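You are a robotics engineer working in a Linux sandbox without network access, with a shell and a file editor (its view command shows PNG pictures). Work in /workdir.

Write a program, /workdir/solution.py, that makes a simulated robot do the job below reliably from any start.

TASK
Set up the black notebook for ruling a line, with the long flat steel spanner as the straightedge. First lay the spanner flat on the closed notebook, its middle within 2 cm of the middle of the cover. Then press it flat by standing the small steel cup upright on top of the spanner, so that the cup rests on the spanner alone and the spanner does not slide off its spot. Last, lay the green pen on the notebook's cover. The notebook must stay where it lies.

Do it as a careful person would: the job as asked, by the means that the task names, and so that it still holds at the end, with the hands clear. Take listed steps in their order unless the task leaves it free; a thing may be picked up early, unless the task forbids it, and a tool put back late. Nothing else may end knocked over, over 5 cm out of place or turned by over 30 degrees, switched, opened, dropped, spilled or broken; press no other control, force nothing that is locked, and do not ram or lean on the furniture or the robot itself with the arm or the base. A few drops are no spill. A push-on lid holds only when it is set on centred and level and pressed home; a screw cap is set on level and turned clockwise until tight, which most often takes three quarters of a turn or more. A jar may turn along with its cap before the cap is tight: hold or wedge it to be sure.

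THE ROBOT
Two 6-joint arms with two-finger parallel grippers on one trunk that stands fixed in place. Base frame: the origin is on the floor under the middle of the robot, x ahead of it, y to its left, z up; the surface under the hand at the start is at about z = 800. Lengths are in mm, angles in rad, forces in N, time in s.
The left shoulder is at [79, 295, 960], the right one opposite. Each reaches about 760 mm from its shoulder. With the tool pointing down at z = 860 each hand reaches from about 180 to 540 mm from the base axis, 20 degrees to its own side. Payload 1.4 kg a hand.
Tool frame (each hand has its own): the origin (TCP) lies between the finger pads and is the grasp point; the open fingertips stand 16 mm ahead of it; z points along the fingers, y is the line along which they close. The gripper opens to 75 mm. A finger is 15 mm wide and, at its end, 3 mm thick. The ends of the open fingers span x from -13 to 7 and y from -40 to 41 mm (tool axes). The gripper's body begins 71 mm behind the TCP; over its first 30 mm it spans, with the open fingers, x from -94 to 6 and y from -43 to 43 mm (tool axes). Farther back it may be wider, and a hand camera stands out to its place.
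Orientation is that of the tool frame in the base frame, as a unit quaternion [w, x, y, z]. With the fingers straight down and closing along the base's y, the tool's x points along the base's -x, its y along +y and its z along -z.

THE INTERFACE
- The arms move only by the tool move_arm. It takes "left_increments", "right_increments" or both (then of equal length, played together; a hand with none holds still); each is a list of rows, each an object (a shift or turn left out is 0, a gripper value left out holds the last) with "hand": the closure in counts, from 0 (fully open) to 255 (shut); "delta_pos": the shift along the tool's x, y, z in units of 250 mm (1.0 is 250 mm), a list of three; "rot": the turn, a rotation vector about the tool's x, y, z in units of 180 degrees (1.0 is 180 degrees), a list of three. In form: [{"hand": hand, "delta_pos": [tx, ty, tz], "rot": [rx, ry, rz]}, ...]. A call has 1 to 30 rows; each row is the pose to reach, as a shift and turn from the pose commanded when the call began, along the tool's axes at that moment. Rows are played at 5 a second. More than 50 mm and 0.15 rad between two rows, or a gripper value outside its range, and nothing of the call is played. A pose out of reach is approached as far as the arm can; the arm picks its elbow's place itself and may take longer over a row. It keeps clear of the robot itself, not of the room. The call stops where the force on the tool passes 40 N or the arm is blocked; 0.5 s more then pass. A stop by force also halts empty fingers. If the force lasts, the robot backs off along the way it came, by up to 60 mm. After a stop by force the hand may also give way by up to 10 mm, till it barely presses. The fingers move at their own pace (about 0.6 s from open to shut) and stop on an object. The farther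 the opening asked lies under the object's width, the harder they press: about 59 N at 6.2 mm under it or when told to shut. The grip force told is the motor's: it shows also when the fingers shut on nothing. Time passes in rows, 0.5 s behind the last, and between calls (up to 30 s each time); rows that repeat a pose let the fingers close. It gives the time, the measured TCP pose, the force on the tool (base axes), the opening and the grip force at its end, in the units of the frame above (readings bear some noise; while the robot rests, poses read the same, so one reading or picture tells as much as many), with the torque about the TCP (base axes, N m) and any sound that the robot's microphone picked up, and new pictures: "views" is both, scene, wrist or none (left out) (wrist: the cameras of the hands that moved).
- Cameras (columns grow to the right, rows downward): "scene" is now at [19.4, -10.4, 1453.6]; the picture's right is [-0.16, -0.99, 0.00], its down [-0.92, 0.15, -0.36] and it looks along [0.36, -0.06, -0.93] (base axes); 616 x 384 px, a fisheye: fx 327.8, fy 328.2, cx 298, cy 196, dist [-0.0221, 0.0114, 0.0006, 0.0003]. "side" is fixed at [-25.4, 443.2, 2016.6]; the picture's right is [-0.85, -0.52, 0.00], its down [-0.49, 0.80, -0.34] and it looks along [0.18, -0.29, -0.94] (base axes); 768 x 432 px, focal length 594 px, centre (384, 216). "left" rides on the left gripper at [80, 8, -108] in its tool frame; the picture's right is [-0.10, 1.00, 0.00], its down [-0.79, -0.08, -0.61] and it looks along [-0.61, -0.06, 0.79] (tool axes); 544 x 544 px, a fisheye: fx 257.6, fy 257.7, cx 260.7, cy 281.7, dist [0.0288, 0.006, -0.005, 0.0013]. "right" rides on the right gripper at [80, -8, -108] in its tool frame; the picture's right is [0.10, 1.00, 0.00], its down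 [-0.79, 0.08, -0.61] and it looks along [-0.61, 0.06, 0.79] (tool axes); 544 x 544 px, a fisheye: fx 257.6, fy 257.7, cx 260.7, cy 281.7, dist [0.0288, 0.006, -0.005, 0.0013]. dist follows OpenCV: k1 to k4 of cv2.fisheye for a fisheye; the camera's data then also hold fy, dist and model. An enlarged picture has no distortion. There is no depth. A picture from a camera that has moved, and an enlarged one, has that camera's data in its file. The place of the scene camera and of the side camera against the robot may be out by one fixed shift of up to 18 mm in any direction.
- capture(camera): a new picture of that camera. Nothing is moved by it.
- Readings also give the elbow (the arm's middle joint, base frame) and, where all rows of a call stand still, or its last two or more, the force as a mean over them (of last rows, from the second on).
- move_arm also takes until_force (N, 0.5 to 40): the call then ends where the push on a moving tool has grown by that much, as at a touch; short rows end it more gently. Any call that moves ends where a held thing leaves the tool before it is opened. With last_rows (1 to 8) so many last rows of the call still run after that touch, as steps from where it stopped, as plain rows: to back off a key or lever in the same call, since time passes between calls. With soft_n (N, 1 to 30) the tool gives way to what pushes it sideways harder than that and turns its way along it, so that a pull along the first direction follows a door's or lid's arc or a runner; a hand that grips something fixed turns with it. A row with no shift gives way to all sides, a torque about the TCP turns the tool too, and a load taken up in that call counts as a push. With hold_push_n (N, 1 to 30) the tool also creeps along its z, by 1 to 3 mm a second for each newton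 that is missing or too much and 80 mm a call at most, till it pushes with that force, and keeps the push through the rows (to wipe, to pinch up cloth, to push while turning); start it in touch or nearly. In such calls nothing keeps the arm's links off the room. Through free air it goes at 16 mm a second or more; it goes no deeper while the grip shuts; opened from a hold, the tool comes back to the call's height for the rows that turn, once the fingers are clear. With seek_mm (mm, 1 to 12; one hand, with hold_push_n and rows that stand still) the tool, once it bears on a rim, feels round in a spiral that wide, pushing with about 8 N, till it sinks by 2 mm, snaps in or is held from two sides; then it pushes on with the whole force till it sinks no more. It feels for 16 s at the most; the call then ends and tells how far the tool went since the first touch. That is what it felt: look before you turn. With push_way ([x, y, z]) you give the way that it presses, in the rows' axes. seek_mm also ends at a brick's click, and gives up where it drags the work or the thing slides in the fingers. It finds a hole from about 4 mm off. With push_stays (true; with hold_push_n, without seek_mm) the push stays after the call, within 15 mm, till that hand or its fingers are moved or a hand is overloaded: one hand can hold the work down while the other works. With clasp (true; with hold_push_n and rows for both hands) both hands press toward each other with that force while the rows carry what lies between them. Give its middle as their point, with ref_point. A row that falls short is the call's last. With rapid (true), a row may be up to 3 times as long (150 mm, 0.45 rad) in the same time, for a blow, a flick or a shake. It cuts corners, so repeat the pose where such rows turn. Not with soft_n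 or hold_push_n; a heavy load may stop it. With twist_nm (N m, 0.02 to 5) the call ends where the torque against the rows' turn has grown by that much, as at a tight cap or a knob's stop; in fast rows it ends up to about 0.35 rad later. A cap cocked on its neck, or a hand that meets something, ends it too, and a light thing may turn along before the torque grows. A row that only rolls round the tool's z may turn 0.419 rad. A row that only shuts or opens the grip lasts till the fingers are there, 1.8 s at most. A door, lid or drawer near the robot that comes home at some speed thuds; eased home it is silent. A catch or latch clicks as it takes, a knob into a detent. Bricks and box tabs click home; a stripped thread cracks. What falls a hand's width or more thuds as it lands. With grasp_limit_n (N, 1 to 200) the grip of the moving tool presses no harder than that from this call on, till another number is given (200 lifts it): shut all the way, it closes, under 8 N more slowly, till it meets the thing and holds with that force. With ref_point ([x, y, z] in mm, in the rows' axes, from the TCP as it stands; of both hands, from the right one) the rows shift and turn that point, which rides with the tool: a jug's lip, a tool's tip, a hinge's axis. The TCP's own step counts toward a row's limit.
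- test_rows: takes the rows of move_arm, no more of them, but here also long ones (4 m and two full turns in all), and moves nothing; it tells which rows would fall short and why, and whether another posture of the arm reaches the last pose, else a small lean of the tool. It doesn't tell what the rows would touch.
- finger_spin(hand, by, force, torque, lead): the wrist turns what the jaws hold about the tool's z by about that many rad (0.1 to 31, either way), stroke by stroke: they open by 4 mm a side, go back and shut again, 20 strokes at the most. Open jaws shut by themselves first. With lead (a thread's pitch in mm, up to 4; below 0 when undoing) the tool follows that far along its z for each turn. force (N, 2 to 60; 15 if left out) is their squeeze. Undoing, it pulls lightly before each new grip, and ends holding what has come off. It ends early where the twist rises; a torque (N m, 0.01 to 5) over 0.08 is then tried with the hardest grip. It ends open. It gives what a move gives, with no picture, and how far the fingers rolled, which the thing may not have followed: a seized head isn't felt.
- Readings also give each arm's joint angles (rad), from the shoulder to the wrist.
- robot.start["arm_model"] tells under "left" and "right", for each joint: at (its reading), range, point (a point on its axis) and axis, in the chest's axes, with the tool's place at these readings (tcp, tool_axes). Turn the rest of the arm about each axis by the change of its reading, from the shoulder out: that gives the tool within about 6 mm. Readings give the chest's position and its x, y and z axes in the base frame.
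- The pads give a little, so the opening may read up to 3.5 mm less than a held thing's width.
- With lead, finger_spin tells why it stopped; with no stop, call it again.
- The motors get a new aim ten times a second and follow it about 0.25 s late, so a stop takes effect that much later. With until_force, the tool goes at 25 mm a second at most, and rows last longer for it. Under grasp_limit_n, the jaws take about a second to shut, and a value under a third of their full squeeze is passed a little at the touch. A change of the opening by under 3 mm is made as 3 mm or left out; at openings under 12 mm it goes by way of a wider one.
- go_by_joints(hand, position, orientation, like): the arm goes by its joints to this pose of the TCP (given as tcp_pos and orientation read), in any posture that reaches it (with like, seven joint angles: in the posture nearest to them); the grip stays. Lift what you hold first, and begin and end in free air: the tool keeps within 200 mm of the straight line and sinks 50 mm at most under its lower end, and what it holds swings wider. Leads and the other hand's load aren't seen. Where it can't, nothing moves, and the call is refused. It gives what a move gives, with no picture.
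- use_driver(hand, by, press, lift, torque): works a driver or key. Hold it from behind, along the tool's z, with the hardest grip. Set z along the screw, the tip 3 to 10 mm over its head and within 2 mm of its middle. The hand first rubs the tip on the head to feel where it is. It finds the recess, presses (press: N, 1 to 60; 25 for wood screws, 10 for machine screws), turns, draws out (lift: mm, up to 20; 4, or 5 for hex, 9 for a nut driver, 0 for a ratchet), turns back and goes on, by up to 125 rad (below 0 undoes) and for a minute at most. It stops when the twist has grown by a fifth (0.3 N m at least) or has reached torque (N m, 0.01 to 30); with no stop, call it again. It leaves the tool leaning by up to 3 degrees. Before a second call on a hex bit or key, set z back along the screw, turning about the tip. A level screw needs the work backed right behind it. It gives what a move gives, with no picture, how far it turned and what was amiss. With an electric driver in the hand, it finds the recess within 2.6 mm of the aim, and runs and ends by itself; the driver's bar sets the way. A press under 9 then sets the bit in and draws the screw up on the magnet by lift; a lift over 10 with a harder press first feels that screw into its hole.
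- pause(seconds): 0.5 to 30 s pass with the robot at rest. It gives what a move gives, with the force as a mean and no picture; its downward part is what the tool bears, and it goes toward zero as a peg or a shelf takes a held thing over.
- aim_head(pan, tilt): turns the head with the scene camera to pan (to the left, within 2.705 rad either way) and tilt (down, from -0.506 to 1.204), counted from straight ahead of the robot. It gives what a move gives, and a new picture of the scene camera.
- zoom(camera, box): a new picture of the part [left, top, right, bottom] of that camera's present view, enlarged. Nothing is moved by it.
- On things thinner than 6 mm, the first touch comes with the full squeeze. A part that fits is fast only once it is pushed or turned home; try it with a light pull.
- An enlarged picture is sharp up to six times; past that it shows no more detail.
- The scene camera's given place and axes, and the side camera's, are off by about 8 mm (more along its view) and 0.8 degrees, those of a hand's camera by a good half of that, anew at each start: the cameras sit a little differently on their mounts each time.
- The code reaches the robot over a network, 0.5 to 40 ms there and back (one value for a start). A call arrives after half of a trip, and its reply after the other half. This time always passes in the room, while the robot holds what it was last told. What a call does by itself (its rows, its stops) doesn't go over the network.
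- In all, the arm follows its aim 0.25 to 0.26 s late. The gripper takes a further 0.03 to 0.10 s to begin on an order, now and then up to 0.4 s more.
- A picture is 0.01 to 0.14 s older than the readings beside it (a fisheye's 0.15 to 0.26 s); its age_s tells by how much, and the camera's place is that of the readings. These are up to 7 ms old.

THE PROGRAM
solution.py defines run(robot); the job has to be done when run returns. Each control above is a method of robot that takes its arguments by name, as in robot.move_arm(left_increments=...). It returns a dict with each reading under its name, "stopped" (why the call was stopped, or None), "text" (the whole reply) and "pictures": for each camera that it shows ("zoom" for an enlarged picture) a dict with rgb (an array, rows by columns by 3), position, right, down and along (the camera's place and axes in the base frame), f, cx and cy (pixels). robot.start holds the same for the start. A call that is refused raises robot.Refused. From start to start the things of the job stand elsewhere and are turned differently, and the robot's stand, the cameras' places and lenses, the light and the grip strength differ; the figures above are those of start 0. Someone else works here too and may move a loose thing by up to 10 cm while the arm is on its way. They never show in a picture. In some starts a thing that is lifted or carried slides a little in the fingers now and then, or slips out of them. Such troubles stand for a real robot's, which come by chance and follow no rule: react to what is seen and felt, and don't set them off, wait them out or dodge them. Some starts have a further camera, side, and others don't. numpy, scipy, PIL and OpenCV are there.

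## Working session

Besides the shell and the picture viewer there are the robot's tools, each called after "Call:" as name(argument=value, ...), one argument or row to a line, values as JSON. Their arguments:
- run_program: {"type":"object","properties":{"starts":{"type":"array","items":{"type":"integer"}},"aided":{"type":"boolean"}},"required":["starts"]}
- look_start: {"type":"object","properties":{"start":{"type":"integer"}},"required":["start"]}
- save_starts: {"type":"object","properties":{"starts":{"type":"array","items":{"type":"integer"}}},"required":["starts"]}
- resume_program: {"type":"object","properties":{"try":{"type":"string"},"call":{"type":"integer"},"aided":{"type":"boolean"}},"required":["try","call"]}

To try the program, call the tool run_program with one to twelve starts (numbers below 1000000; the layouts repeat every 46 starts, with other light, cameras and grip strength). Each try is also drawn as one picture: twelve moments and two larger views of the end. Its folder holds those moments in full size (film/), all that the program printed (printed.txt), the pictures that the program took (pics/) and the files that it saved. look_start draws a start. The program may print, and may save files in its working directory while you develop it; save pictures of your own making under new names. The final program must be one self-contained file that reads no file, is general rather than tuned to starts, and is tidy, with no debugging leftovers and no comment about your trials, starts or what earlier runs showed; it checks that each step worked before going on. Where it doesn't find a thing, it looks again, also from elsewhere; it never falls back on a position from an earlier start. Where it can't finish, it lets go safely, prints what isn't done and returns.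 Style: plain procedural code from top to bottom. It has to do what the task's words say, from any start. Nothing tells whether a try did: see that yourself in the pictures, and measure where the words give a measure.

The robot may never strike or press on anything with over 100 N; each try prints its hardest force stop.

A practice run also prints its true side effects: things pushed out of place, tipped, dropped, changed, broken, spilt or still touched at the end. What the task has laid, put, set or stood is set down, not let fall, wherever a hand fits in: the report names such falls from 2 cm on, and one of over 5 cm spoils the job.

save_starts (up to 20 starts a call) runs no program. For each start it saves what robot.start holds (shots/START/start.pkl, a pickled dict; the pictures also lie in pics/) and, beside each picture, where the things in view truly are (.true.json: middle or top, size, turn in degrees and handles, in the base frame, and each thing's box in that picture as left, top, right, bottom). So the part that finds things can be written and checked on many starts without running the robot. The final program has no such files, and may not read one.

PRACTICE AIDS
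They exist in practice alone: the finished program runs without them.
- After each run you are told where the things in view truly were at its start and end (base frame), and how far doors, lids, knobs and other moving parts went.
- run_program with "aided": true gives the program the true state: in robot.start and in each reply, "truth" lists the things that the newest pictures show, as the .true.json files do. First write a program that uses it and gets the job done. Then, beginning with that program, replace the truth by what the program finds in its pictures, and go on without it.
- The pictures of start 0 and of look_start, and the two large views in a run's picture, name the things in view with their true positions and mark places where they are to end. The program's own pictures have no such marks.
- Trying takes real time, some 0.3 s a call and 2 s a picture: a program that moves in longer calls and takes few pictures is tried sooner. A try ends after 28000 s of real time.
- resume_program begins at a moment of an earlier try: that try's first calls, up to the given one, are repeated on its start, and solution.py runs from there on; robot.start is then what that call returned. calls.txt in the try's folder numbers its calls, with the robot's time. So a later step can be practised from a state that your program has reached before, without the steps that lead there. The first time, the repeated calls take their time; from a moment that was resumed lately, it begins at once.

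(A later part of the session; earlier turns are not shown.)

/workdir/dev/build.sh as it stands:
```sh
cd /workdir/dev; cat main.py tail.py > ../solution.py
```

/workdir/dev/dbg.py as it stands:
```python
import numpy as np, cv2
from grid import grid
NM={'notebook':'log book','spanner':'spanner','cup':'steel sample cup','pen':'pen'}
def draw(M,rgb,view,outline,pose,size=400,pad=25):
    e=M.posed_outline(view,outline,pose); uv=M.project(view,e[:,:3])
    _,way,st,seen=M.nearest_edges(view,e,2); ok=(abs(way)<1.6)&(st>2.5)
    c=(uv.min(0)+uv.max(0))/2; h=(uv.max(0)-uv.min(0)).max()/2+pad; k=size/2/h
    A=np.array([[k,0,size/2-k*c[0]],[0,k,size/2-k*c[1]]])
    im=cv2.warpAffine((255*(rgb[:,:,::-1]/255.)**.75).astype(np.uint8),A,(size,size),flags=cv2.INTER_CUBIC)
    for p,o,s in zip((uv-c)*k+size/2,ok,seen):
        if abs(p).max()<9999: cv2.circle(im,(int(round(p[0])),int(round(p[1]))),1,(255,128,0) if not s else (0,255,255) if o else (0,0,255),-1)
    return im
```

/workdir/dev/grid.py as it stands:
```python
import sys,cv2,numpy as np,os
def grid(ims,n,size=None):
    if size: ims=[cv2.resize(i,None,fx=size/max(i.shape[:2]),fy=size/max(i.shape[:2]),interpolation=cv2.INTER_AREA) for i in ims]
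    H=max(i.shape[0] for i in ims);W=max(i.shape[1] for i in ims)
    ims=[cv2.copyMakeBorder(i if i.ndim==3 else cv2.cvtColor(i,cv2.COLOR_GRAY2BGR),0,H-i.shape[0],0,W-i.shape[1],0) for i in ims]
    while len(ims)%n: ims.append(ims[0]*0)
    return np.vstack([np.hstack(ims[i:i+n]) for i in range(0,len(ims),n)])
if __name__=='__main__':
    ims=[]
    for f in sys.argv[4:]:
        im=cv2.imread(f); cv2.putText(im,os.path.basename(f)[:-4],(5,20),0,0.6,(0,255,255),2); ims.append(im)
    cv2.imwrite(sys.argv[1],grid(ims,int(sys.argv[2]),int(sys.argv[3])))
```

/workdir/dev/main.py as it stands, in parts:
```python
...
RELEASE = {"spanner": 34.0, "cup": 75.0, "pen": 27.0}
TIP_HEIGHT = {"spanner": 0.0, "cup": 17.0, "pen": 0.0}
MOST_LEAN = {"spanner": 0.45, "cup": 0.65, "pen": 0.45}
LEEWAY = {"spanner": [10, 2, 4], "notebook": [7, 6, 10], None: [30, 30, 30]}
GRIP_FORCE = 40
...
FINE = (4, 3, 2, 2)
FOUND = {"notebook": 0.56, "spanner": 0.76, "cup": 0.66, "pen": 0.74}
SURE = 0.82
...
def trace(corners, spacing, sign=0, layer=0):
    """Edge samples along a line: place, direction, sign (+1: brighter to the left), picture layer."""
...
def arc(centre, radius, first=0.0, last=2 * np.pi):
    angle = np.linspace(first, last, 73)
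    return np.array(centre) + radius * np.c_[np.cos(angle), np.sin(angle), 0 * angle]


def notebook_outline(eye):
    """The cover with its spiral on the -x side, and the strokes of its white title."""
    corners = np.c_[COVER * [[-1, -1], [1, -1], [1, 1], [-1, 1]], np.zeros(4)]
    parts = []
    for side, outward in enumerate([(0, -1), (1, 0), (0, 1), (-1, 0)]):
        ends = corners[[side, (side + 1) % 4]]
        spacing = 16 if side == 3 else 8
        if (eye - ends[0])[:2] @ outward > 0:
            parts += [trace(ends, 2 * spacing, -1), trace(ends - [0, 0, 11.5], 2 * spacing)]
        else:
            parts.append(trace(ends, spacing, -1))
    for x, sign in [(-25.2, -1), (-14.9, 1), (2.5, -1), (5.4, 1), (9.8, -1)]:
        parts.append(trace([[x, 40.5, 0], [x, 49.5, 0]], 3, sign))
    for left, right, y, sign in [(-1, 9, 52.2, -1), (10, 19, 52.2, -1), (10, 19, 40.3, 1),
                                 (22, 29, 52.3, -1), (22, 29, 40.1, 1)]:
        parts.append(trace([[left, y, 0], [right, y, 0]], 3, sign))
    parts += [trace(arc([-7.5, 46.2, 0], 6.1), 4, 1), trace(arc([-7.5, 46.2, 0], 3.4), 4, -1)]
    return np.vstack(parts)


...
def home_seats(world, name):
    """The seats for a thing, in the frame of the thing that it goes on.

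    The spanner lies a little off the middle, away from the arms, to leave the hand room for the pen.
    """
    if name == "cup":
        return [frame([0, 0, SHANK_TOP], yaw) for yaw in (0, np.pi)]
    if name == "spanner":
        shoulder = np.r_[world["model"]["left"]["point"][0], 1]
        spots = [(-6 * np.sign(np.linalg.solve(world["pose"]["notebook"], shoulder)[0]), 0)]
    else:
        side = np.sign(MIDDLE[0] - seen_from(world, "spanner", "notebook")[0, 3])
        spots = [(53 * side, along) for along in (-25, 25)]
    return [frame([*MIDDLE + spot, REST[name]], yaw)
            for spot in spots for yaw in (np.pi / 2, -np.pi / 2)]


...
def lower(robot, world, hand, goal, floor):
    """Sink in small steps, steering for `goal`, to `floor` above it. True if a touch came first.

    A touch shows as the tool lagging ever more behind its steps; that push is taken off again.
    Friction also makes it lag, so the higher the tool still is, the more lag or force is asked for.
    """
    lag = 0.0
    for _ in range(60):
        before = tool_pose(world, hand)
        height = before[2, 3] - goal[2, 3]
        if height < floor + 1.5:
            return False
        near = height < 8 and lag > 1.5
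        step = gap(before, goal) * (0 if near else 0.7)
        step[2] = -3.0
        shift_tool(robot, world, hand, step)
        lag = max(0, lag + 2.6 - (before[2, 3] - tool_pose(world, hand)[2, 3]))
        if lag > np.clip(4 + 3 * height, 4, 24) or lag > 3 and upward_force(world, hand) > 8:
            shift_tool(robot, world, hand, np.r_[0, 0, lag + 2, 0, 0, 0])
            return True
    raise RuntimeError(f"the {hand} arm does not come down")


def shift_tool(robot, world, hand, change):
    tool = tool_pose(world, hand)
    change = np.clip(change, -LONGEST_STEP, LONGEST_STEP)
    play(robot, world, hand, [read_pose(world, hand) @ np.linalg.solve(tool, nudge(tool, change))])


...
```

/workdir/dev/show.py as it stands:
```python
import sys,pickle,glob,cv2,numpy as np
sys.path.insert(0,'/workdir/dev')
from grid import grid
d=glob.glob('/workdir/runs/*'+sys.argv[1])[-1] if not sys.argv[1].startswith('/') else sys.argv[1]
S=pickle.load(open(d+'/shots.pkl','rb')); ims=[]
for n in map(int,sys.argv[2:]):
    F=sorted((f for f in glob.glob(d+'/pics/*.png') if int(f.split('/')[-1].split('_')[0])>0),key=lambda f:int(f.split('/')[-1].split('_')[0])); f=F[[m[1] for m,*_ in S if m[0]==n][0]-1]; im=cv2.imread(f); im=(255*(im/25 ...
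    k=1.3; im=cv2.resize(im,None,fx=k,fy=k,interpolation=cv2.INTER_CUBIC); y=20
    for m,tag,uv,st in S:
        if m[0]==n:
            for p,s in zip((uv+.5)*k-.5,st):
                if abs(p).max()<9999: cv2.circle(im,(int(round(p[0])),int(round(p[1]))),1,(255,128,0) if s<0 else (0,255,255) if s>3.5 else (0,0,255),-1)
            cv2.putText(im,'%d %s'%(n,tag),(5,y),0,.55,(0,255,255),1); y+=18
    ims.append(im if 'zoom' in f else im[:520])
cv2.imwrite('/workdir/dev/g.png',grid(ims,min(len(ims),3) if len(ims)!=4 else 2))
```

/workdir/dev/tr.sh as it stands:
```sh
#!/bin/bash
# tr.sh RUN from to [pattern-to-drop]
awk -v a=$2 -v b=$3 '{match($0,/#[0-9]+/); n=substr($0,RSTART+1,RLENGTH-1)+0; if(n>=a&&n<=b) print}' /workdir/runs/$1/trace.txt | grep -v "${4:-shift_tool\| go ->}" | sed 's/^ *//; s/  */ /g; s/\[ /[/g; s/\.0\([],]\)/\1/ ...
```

```bash
cd /workdir/dev; ./tr.sh 010_start44 15 25 'sight'; python show.py 010_start21 95 97 300
```

```text
#15 shift_tool -> . [-0.4 1.5 -3. ] at [513.9 -131.5 839.2] F[-3.4 -2.1 0.5]
#16 shift_tool -> . [-1.3 0.6 -3. ] at [511. -132.6 828.8] F[4.8 1. -0.4]
#17 shift_tool -> . [0.8 1.4 -3. ] at [511.6 -132.3 824. ] F[-5.1 -2.1 0.1]
#18 shift_tool -> . [0.3 1.2 -3. ] at [512. -131.6 824. ] F[-4.9 -1.6 -0.6]
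#19 shift_tool -> . [0. 0. -3.] at [513.5 -130.7 824.1] F[2.3 0.5 0.4]
#20 shift_tool -> . [-0. 0. -3.] at [514.6 -130.1 822.2] F[4.7 1.4 1. ]
#21 shift_tool -> . [-0. -0. -3.] at [515.5 -129.8 822.2] F[-0.9 -0.4 0.8]
#22 shift_tool -> . [-0. -0. -3.] at [516.7 -128.9 821.6] F[1.3 0.8 3.6]
#23 shift_tool -> . [-0. -0. -3.] at [516.1 -129. 818.3] F[0.6 -1. 1.9]
#24 shift_tool -> . [-0. -0. -3.] at [516.2 -129.1 818.1] F[0.7 0.1 3.4]
#25 shift_tool -> . [0. 0. 14.3] at [512.2 -130.7 820.8] F[-5.4 -2.4 -0.1]
#25 lower -> True floor -15 miss[0.1 -0. 4.4 -0. -0.1 0.1] F[-5.4 -2.4 -0.1] t=26.2Traceback (most recent call last):
  File "/workdir/dev/show.py", line 7, in <module>
    F=sorted((f for f in glob.glob(d+'/pics/*.png') if int(f.split('/')[-1].split('_')[0])>0),key=lambda f:int(f.split('/')[-1].split('_')[0])); f=F[[m[1] for m,*_ in S if m[0]==n][0]-1]; im=cv2.imread(f); im=(255*(im/255.)**.7).astype(np.uint8)
                                                                                                                                                     ~~~~~~~~~~~~~~~~~~~~~~~~~~~~~~~^^^
IndexError: list index out of range
```

```bash
cd /workdir/dev; python show.py 010_start21 95 68; python -c "
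import cv2;a=cv2.imread('g.png');print(a.shape)"
```

```text
(801, 1602, 3)
```

View /workdir/dev/g.png

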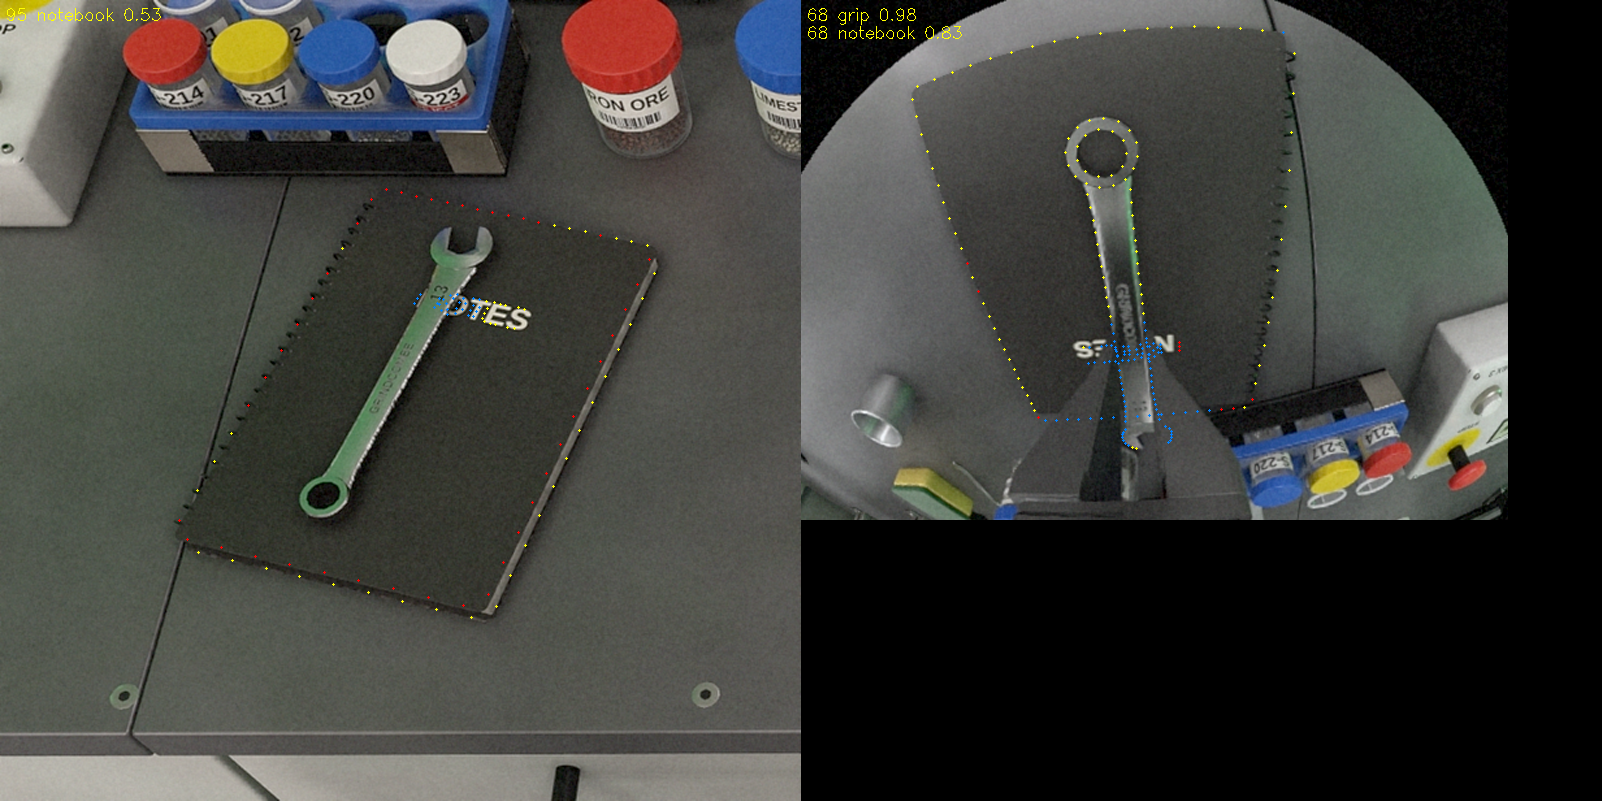

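```bash
cd /workdir/dev; python - <<'E'
s=open('main.py').read()
def rep(a,b):
    global s
    assert s.count(a)==1,(s.count(a),a)
    s=s.replace(a,b)
rep('trace(ends - [0, 0, 11.5], 2 * spacing)','trace(ends - [0, 0, 9.5], 2 * spacing)')
rep('''trace(arc([-7.5, 46.2, 0], 3.4), 4, -1)]
    return np.vstack(parts)''','''trace(arc([-7.5, 46.2, 0], 3.4), 4, -1)]
    return np.vstack(parts) - [0, 0, 1.8, 0, 0, 0, 0, 0]''')
rep('FOUND = {"notebook": 0.56','FOUND = {"notebook": 0.5')
rep('TIP_HEIGHT = {"spanner": 0.0, "cup": 17.0, "pen": 0.0}','TIP_HEIGHT = {"spanner": 1.0, "cup": 17.0, "pen": 1.0}')
rep('''            shift_tool(robot, world, hand, np.r_[0, 0, lag + 2, 0, 0, 0])
''','''            ease = lag + 1 if hand in world["held"] else lag / 2
            shift_tool(robot, world, hand, np.r_[0, 0, ease, 0, 0, 0])
''')
rep('spots = [(-6 * np.sign','spots = [(-5 * np.sign')
rep('"notebook": [7, 6, 10]','"notebook": [6, 6, 10]')
open('main.py','w').write(s)
E
python t3.py 2>&1 | cut -c1-220 | grep -v '^   ' | sed 's/\[.*\] [0-9.]*s//' | awk '{printf "%s: %s %s | ", $1,$7,$19}'; sh build.sh
```

```text
12: 0.92 0.99 | 17: 0.99 0.94 | 2: 0.85 0.99 | 21: 0.72 0.64 | 25: 0.97 1.00 | 28: 0.79 0.89 | 32: 0.89 0.85 | 35: 0.79 0.87 | 39: 0.98 0.88 | 44: 0.81 0.93 | 5: 0.97 0.78 | 8: 0.87 0.98 | 
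```

Call:
run_program(
  starts=[9,11,13,14,15,16,18,19,20,22],
  aided=true,
)

```text
start 9: the program ran to its end; ended at 366 s after 367 calls; force stops 0; side effects: none; picture: runs/011_start9/film.png
truly, at the start (base frame, mm): spanner middle [399.0, -95.0, 804.0], turned 0.0 degrees; log book middle [432.0, 148.0, 806.0], turned -112.0 degrees; steel sample cup middle [548.0, -11.0, 820.0], turned -63.0 degrees; pen middle [556.0, -266.0, 805.0], turned -62.0 degrees; cup drawer middle [487.0, 94.0, 662.0], slid to 0.0 (shut 0.0, open 400.0); jar lid middle [692.0, 75.0, 859.0], turned -90.0 degrees
truly, at the end (base frame, mm): spanner middle [429.0, 145.0, 817.0], turned -21.0 degrees; log book middle [431.0, 145.0, 806.0], turned -112.0 degrees; steel sample cup middle [430.0, 143.0, 839.0], turned -62.0 degrees; pen middle [425.0, 204.0, 818.0], turned -21.0 degrees; rear mixer button middle [629.0, 476.0, 856.0], slid to -0.0 (shut 0.0, open 4.0); front mixer button middle [629.0, 524.0, 856.0], slid to -0.0 (shut 0.0, open 4.0); dose button middle [629.0, 572.0, 856.0], slid to -0.0 (shut 0.0, open 4.0); grams dial middle [629.0, 628.0, 860.0], turned to 0.0 degrees (shut 0.0, open 100.0); vial drawer middle [487.0, 596.0, 662.0], slid to 0.0 (shut 0.0, open 400.0)
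truly, parts that move: cup drawer slides from 0 (shut) to 400 (open) mm: 0 at the start, 0 to 0 on the way, 0 at the end; rear mixer button slides from 0 (shut) to 4 (open) mm: -0 at the start, -0 to -0 on the way, -0 at the end; front mixer button slides from 0 (shut) to 4 (open) mm: -0 at the start, -0 to -0 on the way, -0 at the end; dose button slides from 0 (shut) to 4 (open) mm: -0 at the start, -0 to -0 on the way, -0 at the end; vial drawer slides from 0 (shut) to 400 (open) mm: 0 at the start, 0 to 0 on the way, 0 at the end; grams dial turns from 0 (shut) to 100 (open) degrees: 0 at the start, 0 to 0 on the way, 0 at the end; record drawer slides from 0 (shut) to 400 (open) mm: 0 at the start, 0 to 0 on the way, 0 at the end; bench scale tare button slides from 0 (shut) to 2 (open) mm: -0 at the start, -0 to -0 on the way, -0 at the end
the left arm does not reach far enough
The job is done.

start 11: the program ran to its end; ended at 236 s after 251 calls; force stops 0; side effects: none; picture: runs/011_start11/film.png
truly, at the start (base frame, mm): spanner middle [359.0, -23.0, 804.0], turned 0.0 degrees; log book middle [345.0, 292.0, 806.0], turned -166.0 degrees; steel sample cup middle [429.0, 108.0, 820.0], turned 141.0 degrees; pen middle [309.0, -153.0, 805.0], turned 110.0 degrees; vial cap middle [517.0, 302.0, 865.0], turned -90.0 degrees; jar lid middle [531.0, 210.0, 859.0], turned -90.0 degrees; vial cap middle [517.0, 344.0, 865.0], turned -90.0 degrees; rejected sample vial middle [517.0, 302.0, 835.0], turned -90.0 degrees; iron ore jar middle [531.0, 210.0, 831.0], turned -90.0 degrees; jar lid middle [531.0, 125.0, 859.0], turned -90.0 degrees; dosed sample vial middle [517.0, 344.0, 835.0], turned -90.0 degrees; vial cap middle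 [517.0, 386.0, 865.0], turned -90.0 degrees; sample vial middle [517.0, 386.0, 835.0], turned -90.0 degrees; limestone jar middle [531.0, 125.0, 831.0], turned -90.0 degrees; vial cap middle [517.0, 428.0, 865.0], turned -90.0 degrees; small vial rack middle [538.0, 365.0, 821.0], turned -90.0 degrees
truly, at the end (base frame, mm): spanner middle [353.0, 295.0, 817.0], turned -75.0 degrees; log book middle [345.0, 292.0, 806.0], turned -166.0 degrees; steel sample cup middle [354.0, 294.0, 839.0], turned 69.0 degrees; pen middle [286.0, 314.0, 818.0], turned 104.0 degrees; vial cap middle [517.0, 428.0, 865.0], turned -90.0 degrees; vial cap middle [517.0, 386.0, 865.0], turned -90.0 degrees; vial cap middle [517.0, 344.0, 865.0], turned -90.0 degrees; sample vial middle [517.0, 386.0, 835.0], turned -90.0 degrees; dosed sample vial middle [517.0, 344.0, 835.0], turned -90.0 degrees; vial cap middle [517.0, 302.0, 865.0], turned -90.0 degrees; blank vial middle [559.0, 428.0, 835.0], turned -90.0 degrees; small vial rack middle [538.0, 365.0, 821.0], turned -90.0 degrees; rejected sample vial middle [517.0, 302.0, 835.0], turned -90.0 degrees; rear mixer button middle [579.0, 526.0, 856.0], slid to -0.0 (shut 0.0, open 4.0); blank vial middle [559.0, 386.0, 835.0], turned -90.0 degrees; grams dial middle [579.0, 678.0, 860.0], turned to 0.0 degrees (shut 0.0, open 100.0)
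truly, parts that move: rear mixer button slides from 0 (shut) to 4 (open) mm: -0 at the start, -0 to -0 on the way, -0 at the end; cup drawer slides from 0 (shut) to 400 (open) mm: 0 at the start, 0 to 0 on the way, 0 at the end; bench scale tare button slides from 0 (shut) to 2 (open) mm: -0 at the start, -0 to -0 on the way, -0 at the end; flux cupboard door turns from 0 (shut) to 110 (open) degrees: 0 at the start, 0 to 0 on the way, 0 at the end; grams dial turns from 0 (shut) to 100 (open) degrees: 0 at the start, 0 to 0 on the way, 0 at the end
the cup slipped out of the fingers
The job is done.

start 13: the program ran to its end; ended at 230 s after 253 calls; force stops 0; side effects: none; picture: runs/011_start13/film.png
truly, at the start (base frame, mm): spanner middle [386.0, -46.0, 804.0], turned 0.0 degrees; log book middle [381.0, 230.0, 806.0], turned 144.0 degrees; steel sample cup middle [478.0, 48.0, 820.0], turned 48.0 degrees; pen middle [506.0, -118.0, 805.0], turned -25.0 degrees; jar lid middle [642.0, 125.0, 859.0], turned -90.0 degrees; jar lid middle [642.0, 210.0, 859.0], turned -90.0 degrees; cup drawer middle [437.0, 144.0, 662.0], slid to 0.0 (shut 0.0, open 400.0); vial cap middle [628.0, 302.0, 865.0], turned -90.0 degrees; limestone jar middle [642.0, 125.0, 831.0], turned -90.0 degrees; iron ore jar middle [642.0, 210.0, 831.0], turned -90.0 degrees; rejected sample vial middle [628.0, 302.0, 835.0], turned -90.0 degrees; vial cap middle [628.0, 344.0, 865.0], turned -90.0 degrees; sponge middle [657.0, -50.0, 816.0]; dosed sample vial middle [628.0, 344.0, 835.0], turned -90.0 degrees; oven door middle [686.0, -271.0, 1144.0], turned to 0.0 degrees (shut 0.0, open 110.0); vial cap middle [628.0, 386.0, 865.0], turned -90.0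 degrees
truly, at the end (base frame, mm): spanner middle [384.0, 229.0, 817.0], turned 55.0 degrees; log book middle [380.0, 231.0, 806.0], turned 144.0 degrees; steel sample cup middle [385.0, 228.0, 839.0], turned 107.0 degrees; pen middle [322.0, 242.0, 817.0], turned 53.0 degrees; dose button middle [579.0, 622.0, 856.0], slid to -0.0 (shut 0.0, open 4.0); vial cap middle [628.0, 428.0, 865.0], turned -90.0 degrees; vial cap middle [628.0, 386.0, 865.0], turned -90.0 degrees; grams dial middle [579.0, 678.0, 860.0], turned to 0.0 degrees (shut 0.0, open 100.0); sample vial middle [628.0, 428.0, 835.0], turned -90.0 degrees; vial cap middle [628.0, 344.0, 865.0], turned -90.0 degrees; sample vial middle [628.0, 386.0, 835.0], turned -90.0 degrees; vial drawer middle [437.0, 646.0, 662.0], slid to 0.0 (shut 0.0, open 400.0); emergency stop button middle [660.0, 530.0, 874.0], slid to 0.0 (shut 0.0, open 8.0); dosed sample vial middle [628.0, 344.0, 835.0], turned -90.0 degrees; vial cap middle [628.0, 302.0, 865.0], turned -90.0 degrees; oven switch middle [691.0, -443.0, 1083.0], turned to 0.0 degrees (shut 0.0, open 60.0)
truly, parts that move: cup drawer slides from 0 (shut) to 400 (open) mm: 0 at the start, 0 to 0 on the way, 0 at the end; oven door turns from 0 (shut) to 110 (open) degrees: 0 at the start, 0 to 0 on the way, 0 at the end; rear mixer button slides from 0 (shut) to 4 (open) mm: -0 at the start, -0 to -0 on the way, -0 at the end; front mixer button slides from 0 (shut) to 4 (open) mm: -0 at the start, -0 to -0 on the way, -0 at the end; dose button slides from 0 (shut) to 4 (open) mm: -0 at the start, -0 to -0 on the way, -0 at the end; grams dial turns from 0 (shut) to 100 (open) degrees: 0 at the start, 0 to 0 on the way, 0 at the end; vial drawer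 slides from 0 (shut) to 400 (open) mm: 0 at the start, 0 to 0 on the way, 0 at the end; emergency stop button slides from 0 (shut) to 8 (open) mm: 0 at the start, 0 to 0 on the way, 0 at the end
The job is done.

start 14: the program ran to its end; ended at 253 s after 286 calls; force stops 0; side effects: none; picture: runs/011_start14/film.png
truly, at the start (base frame, mm): spanner middle [299.0, -50.0, 804.0], turned 0.0 degrees; log book middle [297.0, 251.0, 806.0], turned 85.0 degrees; steel sample cup middle [381.0, 26.0, 820.0], turned -43.0 degrees; pen middle [460.0, -228.0, 805.0], turned -71.0 degrees; jar lid middle [476.0, 160.0, 859.0], turned -90.0 degrees; jar lid middle [476.0, 75.0, 859.0], turned -90.0 degrees; vial cap middle [462.0, 252.0, 865.0], turned -90.0 degrees; iron ore jar middle [476.0, 160.0, 831.0], turned -90.0 degrees; limestone jar middle [476.0, 75.0, 831.0], turned -90.0 degrees; rejected sample vial middle [462.0, 252.0, 835.0], turned -90.0 degrees; vial cap middle [462.0, 294.0, 865.0], turned -90.0 degrees; dosed sample vial middle [462.0, 294.0, 835.0], turned -90.0 degrees; vial cap middle [462.0, 336.0, 865.0], turned -90.0 degrees; sponge middle [491.0, -100.0, 816.0]; sample vial middle [462.0, 336.0, 835.0], turned -90.0 degrees; small vial rack middle [483.0, 315.0, 821.0], turned -90.0 degrees
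truly, at the end (base frame, mm): spanner middle [296.0, 244.0, 817.0], turned -5.0 degrees; log book middle [297.0, 247.0, 806.0], turned 85.0 degrees; steel sample cup middle [298.0, 241.0, 839.0], turned -51.0 degrees; pen middle [333.0, 315.0, 817.0], turned 0.0 degrees; vial cap middle [462.0, 378.0, 865.0], turned -90.0 degrees; vial cap middle [462.0, 336.0, 865.0], turned -90.0 degrees; sample vial middle [462.0, 378.0, 835.0], turned -90.0 degrees; sample vial middle [462.0, 336.0, 835.0], turned -90.0 degrees; vial cap middle [462.0, 294.0, 865.0], turned -90.0 degrees; rear mixer button middle [529.0, 476.0, 856.0], slid to -0.0 (shut 0.0, open 4.0); front mixer button middle [529.0, 524.0, 856.0], slid to -0.0 (shut 0.0, open 4.0); blank vial middle [504.0, 378.0, 835.0], turned -90.0 degrees; dosed sample vial middle [462.0, 294.0, 835.0], turned -90.0 degrees; dose button middle [529.0, 572.0, 856.0], slid to -0.0 (shut 0.0, open 4.0); blank vial middle [504.0, 336.0, 835.0], turned -90.0 degrees; small vial rack middle [483.0, 315.0, 821.0], turned -90.0 degrees
truly, parts that move: rear mixer button slides from 0 (shut) to 4 (open) mm: -0 at the start, -0 to -0 on the way, -0 at the end; front mixer button slides from 0 (shut) to 4 (open) mm: -0 at the start, -0 to -0 on the way, -0 at the end; dose button slides from 0 (shut) to 4 (open) mm: -0 at the start, -0 to -0 on the way, -0 at the end; cup drawer slides from 0 (shut) to 400 (open) mm: 0 at the start, 0 to 0 on the way, 0 at the end; bench scale tare button slides from 0 (shut) to 2 (open) mm: -0 at the start, -0 to -0 on the way, -0 at the end; oven door turns from 0 (shut) to 110 (open) degrees: 0 at the start, 0 to 0 on the way, 0 at the end
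The job is done.

start 15: the program ran to its end; ended at 244 s after 264 calls; force stops 0; side effects: none; picture: runs/011_start15/film.png
truly, at the start (base frame, mm): spanner middle [396.0, -102.0, 804.0], turned 0.0 degrees; log book middle [359.0, 243.0, 806.0], turned 158.0 degrees; steel sample cup middle [524.0, -3.0, 820.0], turned -123.0 degrees; pen middle [439.0, -239.0, 805.0], turned -12.0 degrees; sponge middle [623.0, -100.0, 816.0]; jar lid middle [608.0, 75.0, 859.0], turned -90.0 degrees; jar lid middle [608.0, 160.0, 859.0], turned -90.0 degrees; limestone jar middle [608.0, 75.0, 831.0], turned -90.0 degrees; cup drawer middle [437.0, 94.0, 662.0], slid to 0.0 (shut 0.0, open 400.0); iron ore jar middle [608.0, 160.0, 831.0], turned -90.0 degrees; vial cap middle [594.0, 252.0, 865.0], turned -90.0 degrees; rejected sample vial middle [594.0, 252.0, 835.0], turned -90.0 degrees; sample spoon middle [643.0, -15.0, 807.0], turned 0.0 degrees; vial cap middle [594.0, 294.0, 865.0], turned -90.0 degrees; dosed sample vial middle [594.0, 294.0, 835.0], turned -90.0 degrees
truly, at the end (base frame, mm): spanner middle [361.0, 243.0, 817.0], turned 69.0 degrees; log book middle [356.0, 244.0, 806.0], turned 158.0 degrees; steel sample cup middle [359.0, 243.0, 839.0], turned -14.0 degrees; pen middle [301.0, 247.0, 817.0], turned 67.0 degrees; vial cap middle [594.0, 378.0, 865.0], turned -90.0 degrees; grams dial middle [579.0, 628.0, 860.0], turned to 0.0 degrees (shut 0.0, open 100.0); sample vial middle [594.0, 378.0, 835.0], turned -90.0 degrees; vial cap middle [594.0, 336.0, 865.0], turned -90.0 degrees; vial drawer middle [437.0, 596.0, 662.0], slid to 0.0 (shut 0.0, open 400.0); sample vial middle [594.0, 336.0, 835.0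], turned -90.0 degrees; vial cap middle [594.0, 294.0, 865.0], turned -90.0 degrees; doser dial middle [579.0, 692.0, 860.0], turned to 0.0 degrees (shut 0.0, open 135.0); dosed sample vial middle [594.0, 294.0, 835.0], turned -90.0 degrees; emergency stop button middle [660.0, 480.0, 874.0], slid to 0.0 (shut 0.0, open 8.0); blank vial middle [636.0, 378.0, 835.0], turned -90.0 degrees; vial cap middle [594.0, 252.0, 865.0], turned -90.0 degrees
truly, parts that move: cup drawer slides from 0 (shut) to 400 (open) mm: 0 at the start, 0 to 0 on the way, 0 at the end; rear mixer button slides from 0 (shut) to 4 (open) mm: -0 at the start, -0 to -0 on the way, -0 at the end; front mixer button slides from 0 (shut) to 4 (open) mm: -0 at the start, -0 to -0 on the way, -0 at the end; dose button slides from 0 (shut) to 4 (open) mm: -0 at the start, -0 to -0 on the way, -0 at the end; grams dial turns from 0 (shut) to 100 (open) degrees: 0 at the start, 0 to 0 on the way, 0 at the end; vial drawer slides from 0 (shut) to 400 (open) mm: 0 at the start, 0 to 0 on the way, 0 at the end; doser dial turns from 0 (shut) to 135 (open) degrees: 0 at the start, 0 to 0 on the way, 0 at the end; record drawer slides from 0 (shut) to 400 (open) mm: 0 at the start, 0 to 0 on the way, 0 at the end
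The job is done.

start 16: the program ran to its end; ended at 221 s after 235 calls; force stops 0; side effects: none; picture: runs/011_start16/film.png
truly, at the start (base frame, mm): spanner middle [319.0, -42.0, 804.0], turned 0.0 degrees; log book middle [327.0, 188.0, 806.0], turned 168.0 degrees; steel sample cup middle [385.0, 29.0, 820.0], turned -97.0 degrees; pen middle [467.0, -205.0, 805.0], turned -161.0 degrees; jar lid middle [483.0, 125.0, 859.0], turned -90.0 degrees; jar lid middle [483.0, 210.0, 859.0], turned -90.0 degrees; limestone jar middle [483.0, 125.0, 831.0], turned -90.0 degrees; iron ore jar middle [483.0, 210.0, 831.0], turned -90.0 degrees; vial cap middle [469.0, 302.0, 865.0], turned -90.0 degrees; rejected sample vial middle [469.0, 302.0, 835.0], turned -90.0 degrees; sponge middle [498.0, -50.0, 816.0]; vial cap middle [469.0, 344.0, 865.0], turned -90.0 degrees; sample spoon middle [518.0, 35.0, 807.0], turned 0.0 degrees; dosed sample vial middle [469.0, 344.0, 835.0], turned -90.0 degrees; vial cap middle [469.0, 386.0, 865.0], turned -90.0 degrees; bench scale tare button middle [587.0, 195.0, 819.0], slid to -0.0 (shut 0.0, open 2.0)
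truly, at the end (base frame, mm): spanner middle [331.0, 182.0, 817.0], turned 78.0 degrees; log book middle [327.0, 188.0, 806.0], turned 168.0 degrees; steel sample cup middle [330.0, 183.0, 839.0], turned -18.0 degrees; pen middle [265.0, 170.0, 818.0], turned -102.0 degrees; vial cap middle [469.0, 428.0, 865.0], turned -90.0 degrees; vial cap middle [469.0, 386.0, 865.0], turned -90.0 degrees; sample vial middle [469.0, 428.0, 835.0], turned -90.0 degrees; vial cap middle [469.0, 344.0, 865.0], turned -90.0 degrees; sample vial middle [469.0, 386.0, 835.0], turned -90.0 degrees; dosed sample vial middle [469.0, 344.0, 835.0], turned -90.0 degrees; vial cap middle [469.0, 302.0, 865.0], turned -90.0 degrees; blank vial middle [511.0, 428.0, 835.0], turned -90.0 degrees; small vial rack middle [490.0, 365.0, 821.0], turned -90.0 degrees; rear mixer button middle [529.0, 526.0, 856.0], slid to -0.0 (shut 0.0, open 4.0); blank vial middle [511.0, 386.0, 835.0], turned -90.0 degrees; front mixer button middle [529.0, 574.0, 856.0], slid to -0.0 (shut 0.0, open 4.0)
truly, parts that move: bench scale tare button slides from 0 (shut) to 2 (open) mm: -0 at the start, -0 to -0 on the way, -0 at the end; rear mixer button slides from 0 (shut) to 4 (open) mm: -0 at the start, -0 to -0 on the way, -0 at the end; front mixer button slides from 0 (shut) to 4 (open) mm: -0 at the start, -0 to -0 on the way, -0 at the end; cup drawer slides from 0 (shut) to 400 (open) mm: 0 at the start, 0 to 0 on the way, 0 at the end; oven switch turns from 0 (shut) to 60 (open) degrees: 0 at the start, 0 to 0 on the way, 0 at the end; oven temperature dial turns from 0 (shut) to 270 (open) degrees: 0 at the start, 0 to 0 on the way, 0 at the end; oven door turns from 0 (shut) to 110 (open) degrees: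 0 at the start, 0 to 0 on the way, 0 at the end
the spanner has been moved
The job is done.

start 18: the program ran to its end; ended at 288 s after 310 calls; force stops 0; side effects: none; picture: runs/011_start18/film.png
truly, at the start (base frame, mm): spanner middle [329.0, -96.0, 804.0], turned 0.0 degrees; log book middle [351.0, 211.0, 806.0], turned -135.0 degrees; steel sample cup middle [507.0, -75.0, 820.0], turned 160.0 degrees; pen middle [337.0, -271.0, 805.0], turned 113.0 degrees; jar lid middle [597.0, 25.0, 859.0], turned -90.0 degrees; jar lid middle [597.0, 110.0, 859.0], turned -90.0 degrees; sponge middle [612.0, -150.0, 816.0]; vial cap middle [583.0, 202.0, 865.0], turned -90.0 degrees; cup drawer middle [437.0, 44.0, 662.0], slid to 0.0 (shut 0.0, open 400.0); limestone jar middle [597.0, 25.0, 831.0], turned -90.0 degrees; iron ore jar middle [597.0, 110.0, 831.0], turned -90.0 degrees; rejected sample vial middle [583.0, 202.0, 835.0], turned -90.0 degrees; vial cap middle [583.0, 244.0, 865.0], turned -90.0 degrees; dosed sample vial middle [583.0, 244.0, 835.0], turned -90.0 degrees; vial cap middle [583.0, 286.0, 865.0], turned -90.0 degrees; sample spoon middle [632.0, -65.0, 807.0], turned 0.0 degrees
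truly, at the end (base frame, mm): spanner middle [355.0, 216.0, 817.0], turned -44.0 degrees; log book middle [350.0, 209.0, 806.0], turned -134.0 degrees; steel sample cup middle [356.0, 216.0, 839.0], turned 161.0 degrees; pen middle [293.0, 194.0, 817.0], turned 136.0 degrees; front mixer button middle [579.0, 474.0, 856.0], slid to -0.0 (shut 0.0, open 4.0); rear mixer button middle [579.0, 426.0, 856.0], slid to -0.0 (shut 0.0, open 4.0); grams dial middle [579.0, 578.0, 860.0], turned to 0.0 degrees (shut 0.0, open 100.0); vial cap middle [583.0, 328.0, 865.0], turned -90.0 degrees; vial drawer middle [437.0, 546.0, 662.0], slid to 0.0 (shut 0.0, open 400.0); doser dial middle [579.0, 642.0, 860.0], turned to 0.0 degrees (shut 0.0, open 135.0); sample vial middle [583.0, 328.0, 835.0], turned -90.0 degrees; vial cap middle [583.0, 286.0, 865.0], turned -90.0 degrees; sample vial middle [583.0, 286.0, 835.0], turned -90.0 degrees; extraction switch middle [579.0, 710.0, 860.0], turned to 60.0 degrees (shut 0.0, open 60.0); vial cap middle [583.0, 244.0, 865.0], turned -90.0 degrees; emergency stop button middle [660.0, 430.0, 874.0], slid to 0.0 (shut 0.0, open 8.0)
truly, parts that move: cup drawer slides from 0 (shut) to 400 (open) mm: 0 at the start, 0 to 0 on the way, 0 at the end; front mixer button slides from 0 (shut) to 4 (open) mm: -0 at the start, -0 to -0 on the way, -0 at the end; dose button slides from 0 (shut) to 4 (open) mm: -0 at the start, -0 to -0 on the way, -0 at the end; rear mixer button slides from 0 (shut) to 4 (open) mm: -0 at the start, -0 to -0 on the way, -0 at the end; grams dial turns from 0 (shut) to 100 (open) degrees: 0 at the start, 0 to 0 on the way, 0 at the end; vial drawer slides from 0 (shut) to 400 (open) mm: 0 at the start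, 0 to 0 on the way, 0 at the end; doser dial turns from 0 (shut) to 135 (open) degrees: 0 at the start, 0 to 0 on the way, 0 at the end; extraction switch turns from 0 (shut) to 60 (open) degrees: 60 at the start, 60 to 60 on the way, 60 at the end
the cup slipped out of the fingers
The job is done.

start 19: the program ran to its end; ended at 290 s after 319 calls; force stops 0; side effects: none; picture: runs/011_start19/film.png
truly, at the start (base frame, mm): spanner middle [360.0, -30.0, 804.0], turned 0.0 degrees; log book middle [439.0, 241.0, 806.0], turned -159.0 degrees; steel sample cup middle [509.0, 46.0, 820.0], turned -43.0 degrees; pen middle [505.0, -115.0, 805.0], turned -5.0 degrees; jar lid middle [622.0, 125.0, 859.0], turned -90.0 degrees; jar lid middle [622.0, 210.0, 859.0], turned -90.0 degrees; cup drawer middle [437.0, 144.0, 662.0], slid to 0.0 (shut 0.0, open 400.0); vial cap middle [608.0, 302.0, 865.0], turned -90.0 degrees; limestone jar middle [622.0, 125.0, 831.0], turned -90.0 degrees; iron ore jar middle [622.0, 210.0, 831.0], turned -90.0 degrees; rejected sample vial middle [608.0, 302.0, 835.0], turned -90.0 degrees; vial cap middle [608.0, 344.0, 865.0], turned -90.0 degrees; dosed sample vial middle [608.0, 344.0, 835.0], turned -90.0 degrees; vial cap middle [608.0, 386.0, 865.0], turned -90.0 degrees; sample vial middle [608.0, 386.0, 835.0], turned -90.0 degrees; small vial rack middle [629.0, 365.0, 821.0], turned -90.0 degrees
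truly, at the end (base frame, mm): spanner middle [444.0, 244.0, 817.0], turned -67.0 degrees; log book middle [439.0, 241.0, 806.0], turned -159.0 degrees; steel sample cup middle [445.0, 244.0, 839.0], turned -87.0 degrees; pen middle [382.0, 235.0, 817.0], turned -69.0 degrees; front mixer button middle [579.0, 574.0, 856.0], slid to -0.0 (shut 0.0, open 4.0); vial cap middle [608.0, 428.0, 865.0], turned -90.0 degrees; vial cap middle [608.0, 386.0, 865.0], turned -90.0 degrees; vial cap middle [608.0, 344.0, 865.0], turned -90.0 degrees; grams dial middle [579.0, 678.0, 860.0], turned to 0.0 degrees (shut 0.0, open 100.0); dosed sample vial middle [608.0, 344.0, 835.0], turned -90.0 degrees; vial drawer middle [437.0, 646.0, 662.0], slid to 0.0 (shut 0.0, open 400.0); vial cap middle [608.0, 302.0, 865.0], turned -90.0 degrees; emergency stop button middle [660.0, 530.0, 874.0], slid to 0.0 (shut 0.0, open 8.0); small vial rack middle [629.0, 365.0, 821.0], turned -90.0 degrees; rejected sample vial middle [608.0, 302.0, 835.0], turned -90.0 degrees; blank vial middle [650.0, 428.0, 835.0], turned -90.0 degrees
truly, parts that move: cup drawer slides from 0 (shut) to 400 (open) mm: 0 at the start, 0 to 0 on the way, 0 at the end; rear mixer button slides from 0 (shut) to 4 (open) mm: -0 at the start, -0 to -0 on the way, -0 at the end; front mixer button slides from 0 (shut) to 4 (open) mm: -0 at the start, -0 to -0 on the way, -0 at the end; dose button slides from 0 (shut) to 4 (open) mm: -0 at the start, -0 to -0 on the way, -0 at the end; grams dial turns from 0 (shut) to 100 (open) degrees: 0 at the start, 0 to 0 on the way, 0 at the end; vial drawer slides from 0 (shut) to 400 (open) mm: 0 at the start, 0 to 0 on the way, 0 at the end; oven switch turns from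 0 (shut) to 60 (open) degrees: 0 at the start, 0 to 0 on the way, 0 at the end; record drawer slides from 0 (shut) to 400 (open) mm: 0 at the start, 0 to 0 on the way, 0 at the end
the spanner slipped out of the fingers
The job is done.

start 20: the program ran to its end; ended at 266 s after 293 calls; force stops 0; side effects: none; picture: runs/011_start20/film.png
truly, at the start (base frame, mm): spanner middle [330.0, -96.0, 804.0], turned 0.0 degrees; log book middle [345.0, 250.0, 806.0], turned -100.0 degrees; steel sample cup middle [489.0, -49.0, 820.0], turned -9.0 degrees; pen middle [449.0, -315.0, 805.0], turned 130.0 degrees; jar lid middle [565.0, 60.0, 859.0], turned -90.0 degrees; jar lid middle [565.0, 145.0, 859.0], turned -90.0 degrees; limestone jar middle [565.0, 60.0, 831.0], turned -90.0 degrees; sponge middle [580.0, -115.0, 816.0]; iron ore jar middle [565.0, 145.0, 831.0], turned -90.0 degrees; vial cap middle [551.0, 237.0, 865.0], turned -90.0 degrees; cup drawer middle [437.0, 44.0, 662.0], slid to 0.0 (shut 0.0, open 400.0); rejected sample vial middle [551.0, 237.0, 835.0], turned -90.0 degrees; vial cap middle [551.0, 279.0, 865.0], turned -90.0 degrees; dosed sample vial middle [551.0, 279.0, 835.0], turned -90.0 degrees; sample spoon middle [600.0, -30.0, 807.0], turned 0.0 degrees; vial cap middle [551.0, 321.0, 865.0], turned -90.0 degrees
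truly, at the end (base frame, mm): spanner middle [344.0, 247.0, 817.0], turned -9.0 degrees; log book middle [345.0, 250.0, 806.0], turned -100.0 degrees; steel sample cup middle [344.0, 246.0, 839.0], turned 23.0 degrees; pen middle [327.0, 308.0, 818.0], turned 170.0 degrees; vial cap middle [551.0, 363.0, 865.0], turned -90.0 degrees; front mixer button middle [579.0, 474.0, 856.0], slid to -0.0 (shut 0.0, open 4.0); dose button middle [579.0, 522.0, 856.0], slid to -0.0 (shut 0.0, open 4.0); rear mixer button middle [579.0, 426.0, 856.0], slid to -0.0 (shut 0.0, open 4.0); sample vial middle [551.0, 363.0, 835.0], turned -90.0 degrees; vial cap middle [551.0, 321.0, 865.0], turned -90.0 degrees; grams dial middle [579.0, 578.0, 860.0], turned to 0.0 degrees (shut 0.0, open 100.0); sample vial middle [551.0, 321.0, 835.0], turned -90.0 degrees; vial cap middle [551.0, 279.0, 865.0], turned -90.0 degrees; doser dial middle [579.0, 642.0, 860.0], turned to 0.0 degrees (shut 0.0, open 135.0); blank vial middle [593.0, 363.0, 835.0], turned -90.0 degrees; dosed sample vial middle [551.0, 279.0, 835.0], turned -90.0 degrees
truly, parts that move: cup drawer slides from 0 (shut) to 400 (open) mm: 0 at the start, 0 to 0 on the way, 0 at the end; front mixer button slides from 0 (shut) to 4 (open) mm: -0 at the start, -0 to -0 on the way, -0 at the end; rear mixer button slides from 0 (shut) to 4 (open) mm: -0 at the start, -0 to -0 on the way, -0 at the end; dose button slides from 0 (shut) to 4 (open) mm: -0 at the start, -0 to -0 on the way, -0 at the end; grams dial turns from 0 (shut) to 100 (open) degrees: 0 at the start, 0 to 0 on the way, 0 at the end; vial drawer slides from 0 (shut) to 400 (open) mm: 0 at the start, 0 to 0 on the way, 0 at the end; doser dial turns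 from 0 (shut) to 135 (open) degrees: 0 at the start, 0 to 0 on the way, 0 at the end; record drawer slides from 0 (shut) to 400 (open) mm: 0 at the start, 0 to 0 on the way, 0 at the end
the pen has been moved
The job is done.

start 22: the program ran to its end; ended at 1498 s after 1511 calls; force stops 0; side effects: none; picture: runs/011_start22/film.png
truly, at the start (base frame, mm): spanner middle [435.0, -79.0, 804.0], turned 0.0 degrees; log book middle [359.0, 232.0, 806.0], turned 166.0 degrees; steel sample cup middle [508.0, -10.0, 820.0], turned -121.0 degrees; pen middle [399.0, -177.0, 805.0], turned 143.0 degrees; sponge middle [658.0, -100.0, 816.0]; cup drawer middle [437.0, 94.0, 662.0], slid to 0.0 (shut 0.0, open 400.0); jar lid middle [643.0, 75.0, 859.0], turned -90.0 degrees; limestone jar middle [643.0, 75.0, 831.0], turned -90.0 degrees; jar lid middle [643.0, 160.0, 859.0], turned -90.0 degrees; vial cap middle [629.0, 252.0, 865.0], turned -90.0 degrees; iron ore jar middle [643.0, 160.0, 831.0], turned -90.0 degrees; oven door middle [686.0, -321.0, 1144.0], turned to 0.0 degrees (shut 0.0, open 110.0); sample spoon middle [678.0, -15.0, 807.0], turned 0.0 degrees; rejected sample vial middle [629.0, 252.0, 835.0], turned -90.0 degrees; vial cap middle [629.0, 294.0, 865.0], turned -90.0 degrees
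truly, at the end (base frame, mm): spanner middle [366.0, 231.0, 817.0], turned -103.0 degrees; log book middle [358.0, 232.0, 806.0], turned 166.0 degrees; steel sample cup middle [491.0, -2.0, 820.0], turned -111.0 degrees; pen middle [399.0, -177.0, 805.0], turned 143.0 degrees; grams dial middle [579.0, 628.0, 860.0], turned to 0.0 degrees (shut 0.0, open 100.0); vial drawer middle [437.0, 596.0, 662.0], slid to 0.0 (shut 0.0, open 400.0); vial cap middle [629.0, 378.0, 865.0], turned -90.0 degrees; doser dial middle [579.0, 692.0, 860.0], turned to 0.0 degrees (shut 0.0, open 135.0); sample vial middle [629.0, 378.0, 835.0], turned -90.0 degrees; vial cap middle [629.0, 336.0, 865.0], turned -90.0 degrees; emergency stop button middle [660.0, 480.0, 874.0], slid to 0.0 (shut 0.0, open 8.0); sample vial middle [629.0, 336.0, 835.0], turned -90.0 degrees; vial cap middle [629.0, 294.0, 865.0], turned -90.0 degrees; dosed sample vial middle [629.0, 294.0, 835.0], turned -90.0 degrees; extraction switch middle [579.0, 760.0, 860.0], turned to 60.0 degrees (shut 0.0, open 60.0); oven switch middle [691.0, -493.0, 1083.0], turned to 0.0 degrees (shut 0.0, open 60.0)
truly, parts that move: cup drawer slides from 0 (shut) to 400 (open) mm: 0 at the start, 0 to 0 on the way, 0 at the end; oven door turns from 0 (shut) to 110 (open) degrees: 0 at the start, 0 to 0 on the way, 0 at the end; rear mixer button slides from 0 (shut) to 4 (open) mm: -0 at the start, -0 to -0 on the way, -0 at the end; front mixer button slides from 0 (shut) to 4 (open) mm: -0 at the start, -0 to -0 on the way, -0 at the end; dose button slides from 0 (shut) to 4 (open) mm: -0 at the start, -0 to -0 on the way, -0 at the end; grams dial turns from 0 (shut) to 100 (open) degrees: 0 at the start, 0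 to 0 on the way, 0 at the end; vial drawer slides from 0 (shut) to 400 (open) mm: 0 at the start, 0 to 0 on the way, 0 at the end; doser dial turns from 0 (shut) to 135 (open) degrees: 0 at the start, 0 to 0 on the way, 0 at the end
the cup is not seen between the fingers
the cup is not seen between the fingers
the cup is not seen between the fingers
the cup is not seen between the fingers
the cup is not seen between the fingers
the cup is not seen between the fingers
the cup is not seen between the fingers
the cup is not seen between the fingers
the cup is not seen between the fingers
the cup is not seen between the fingers
the cup is not seen between the fingers
the cup is not seen between the fingers
the cup is not seen between the fingers
the cup is not seen between the fingers
the cup is not seen between the fingers
the cup is not seen between the fingers
the cup is not seen between the fingers
the cup is not seen between the fingers
the cup is not seen between the fingers
Not put in place: cup, pen
```

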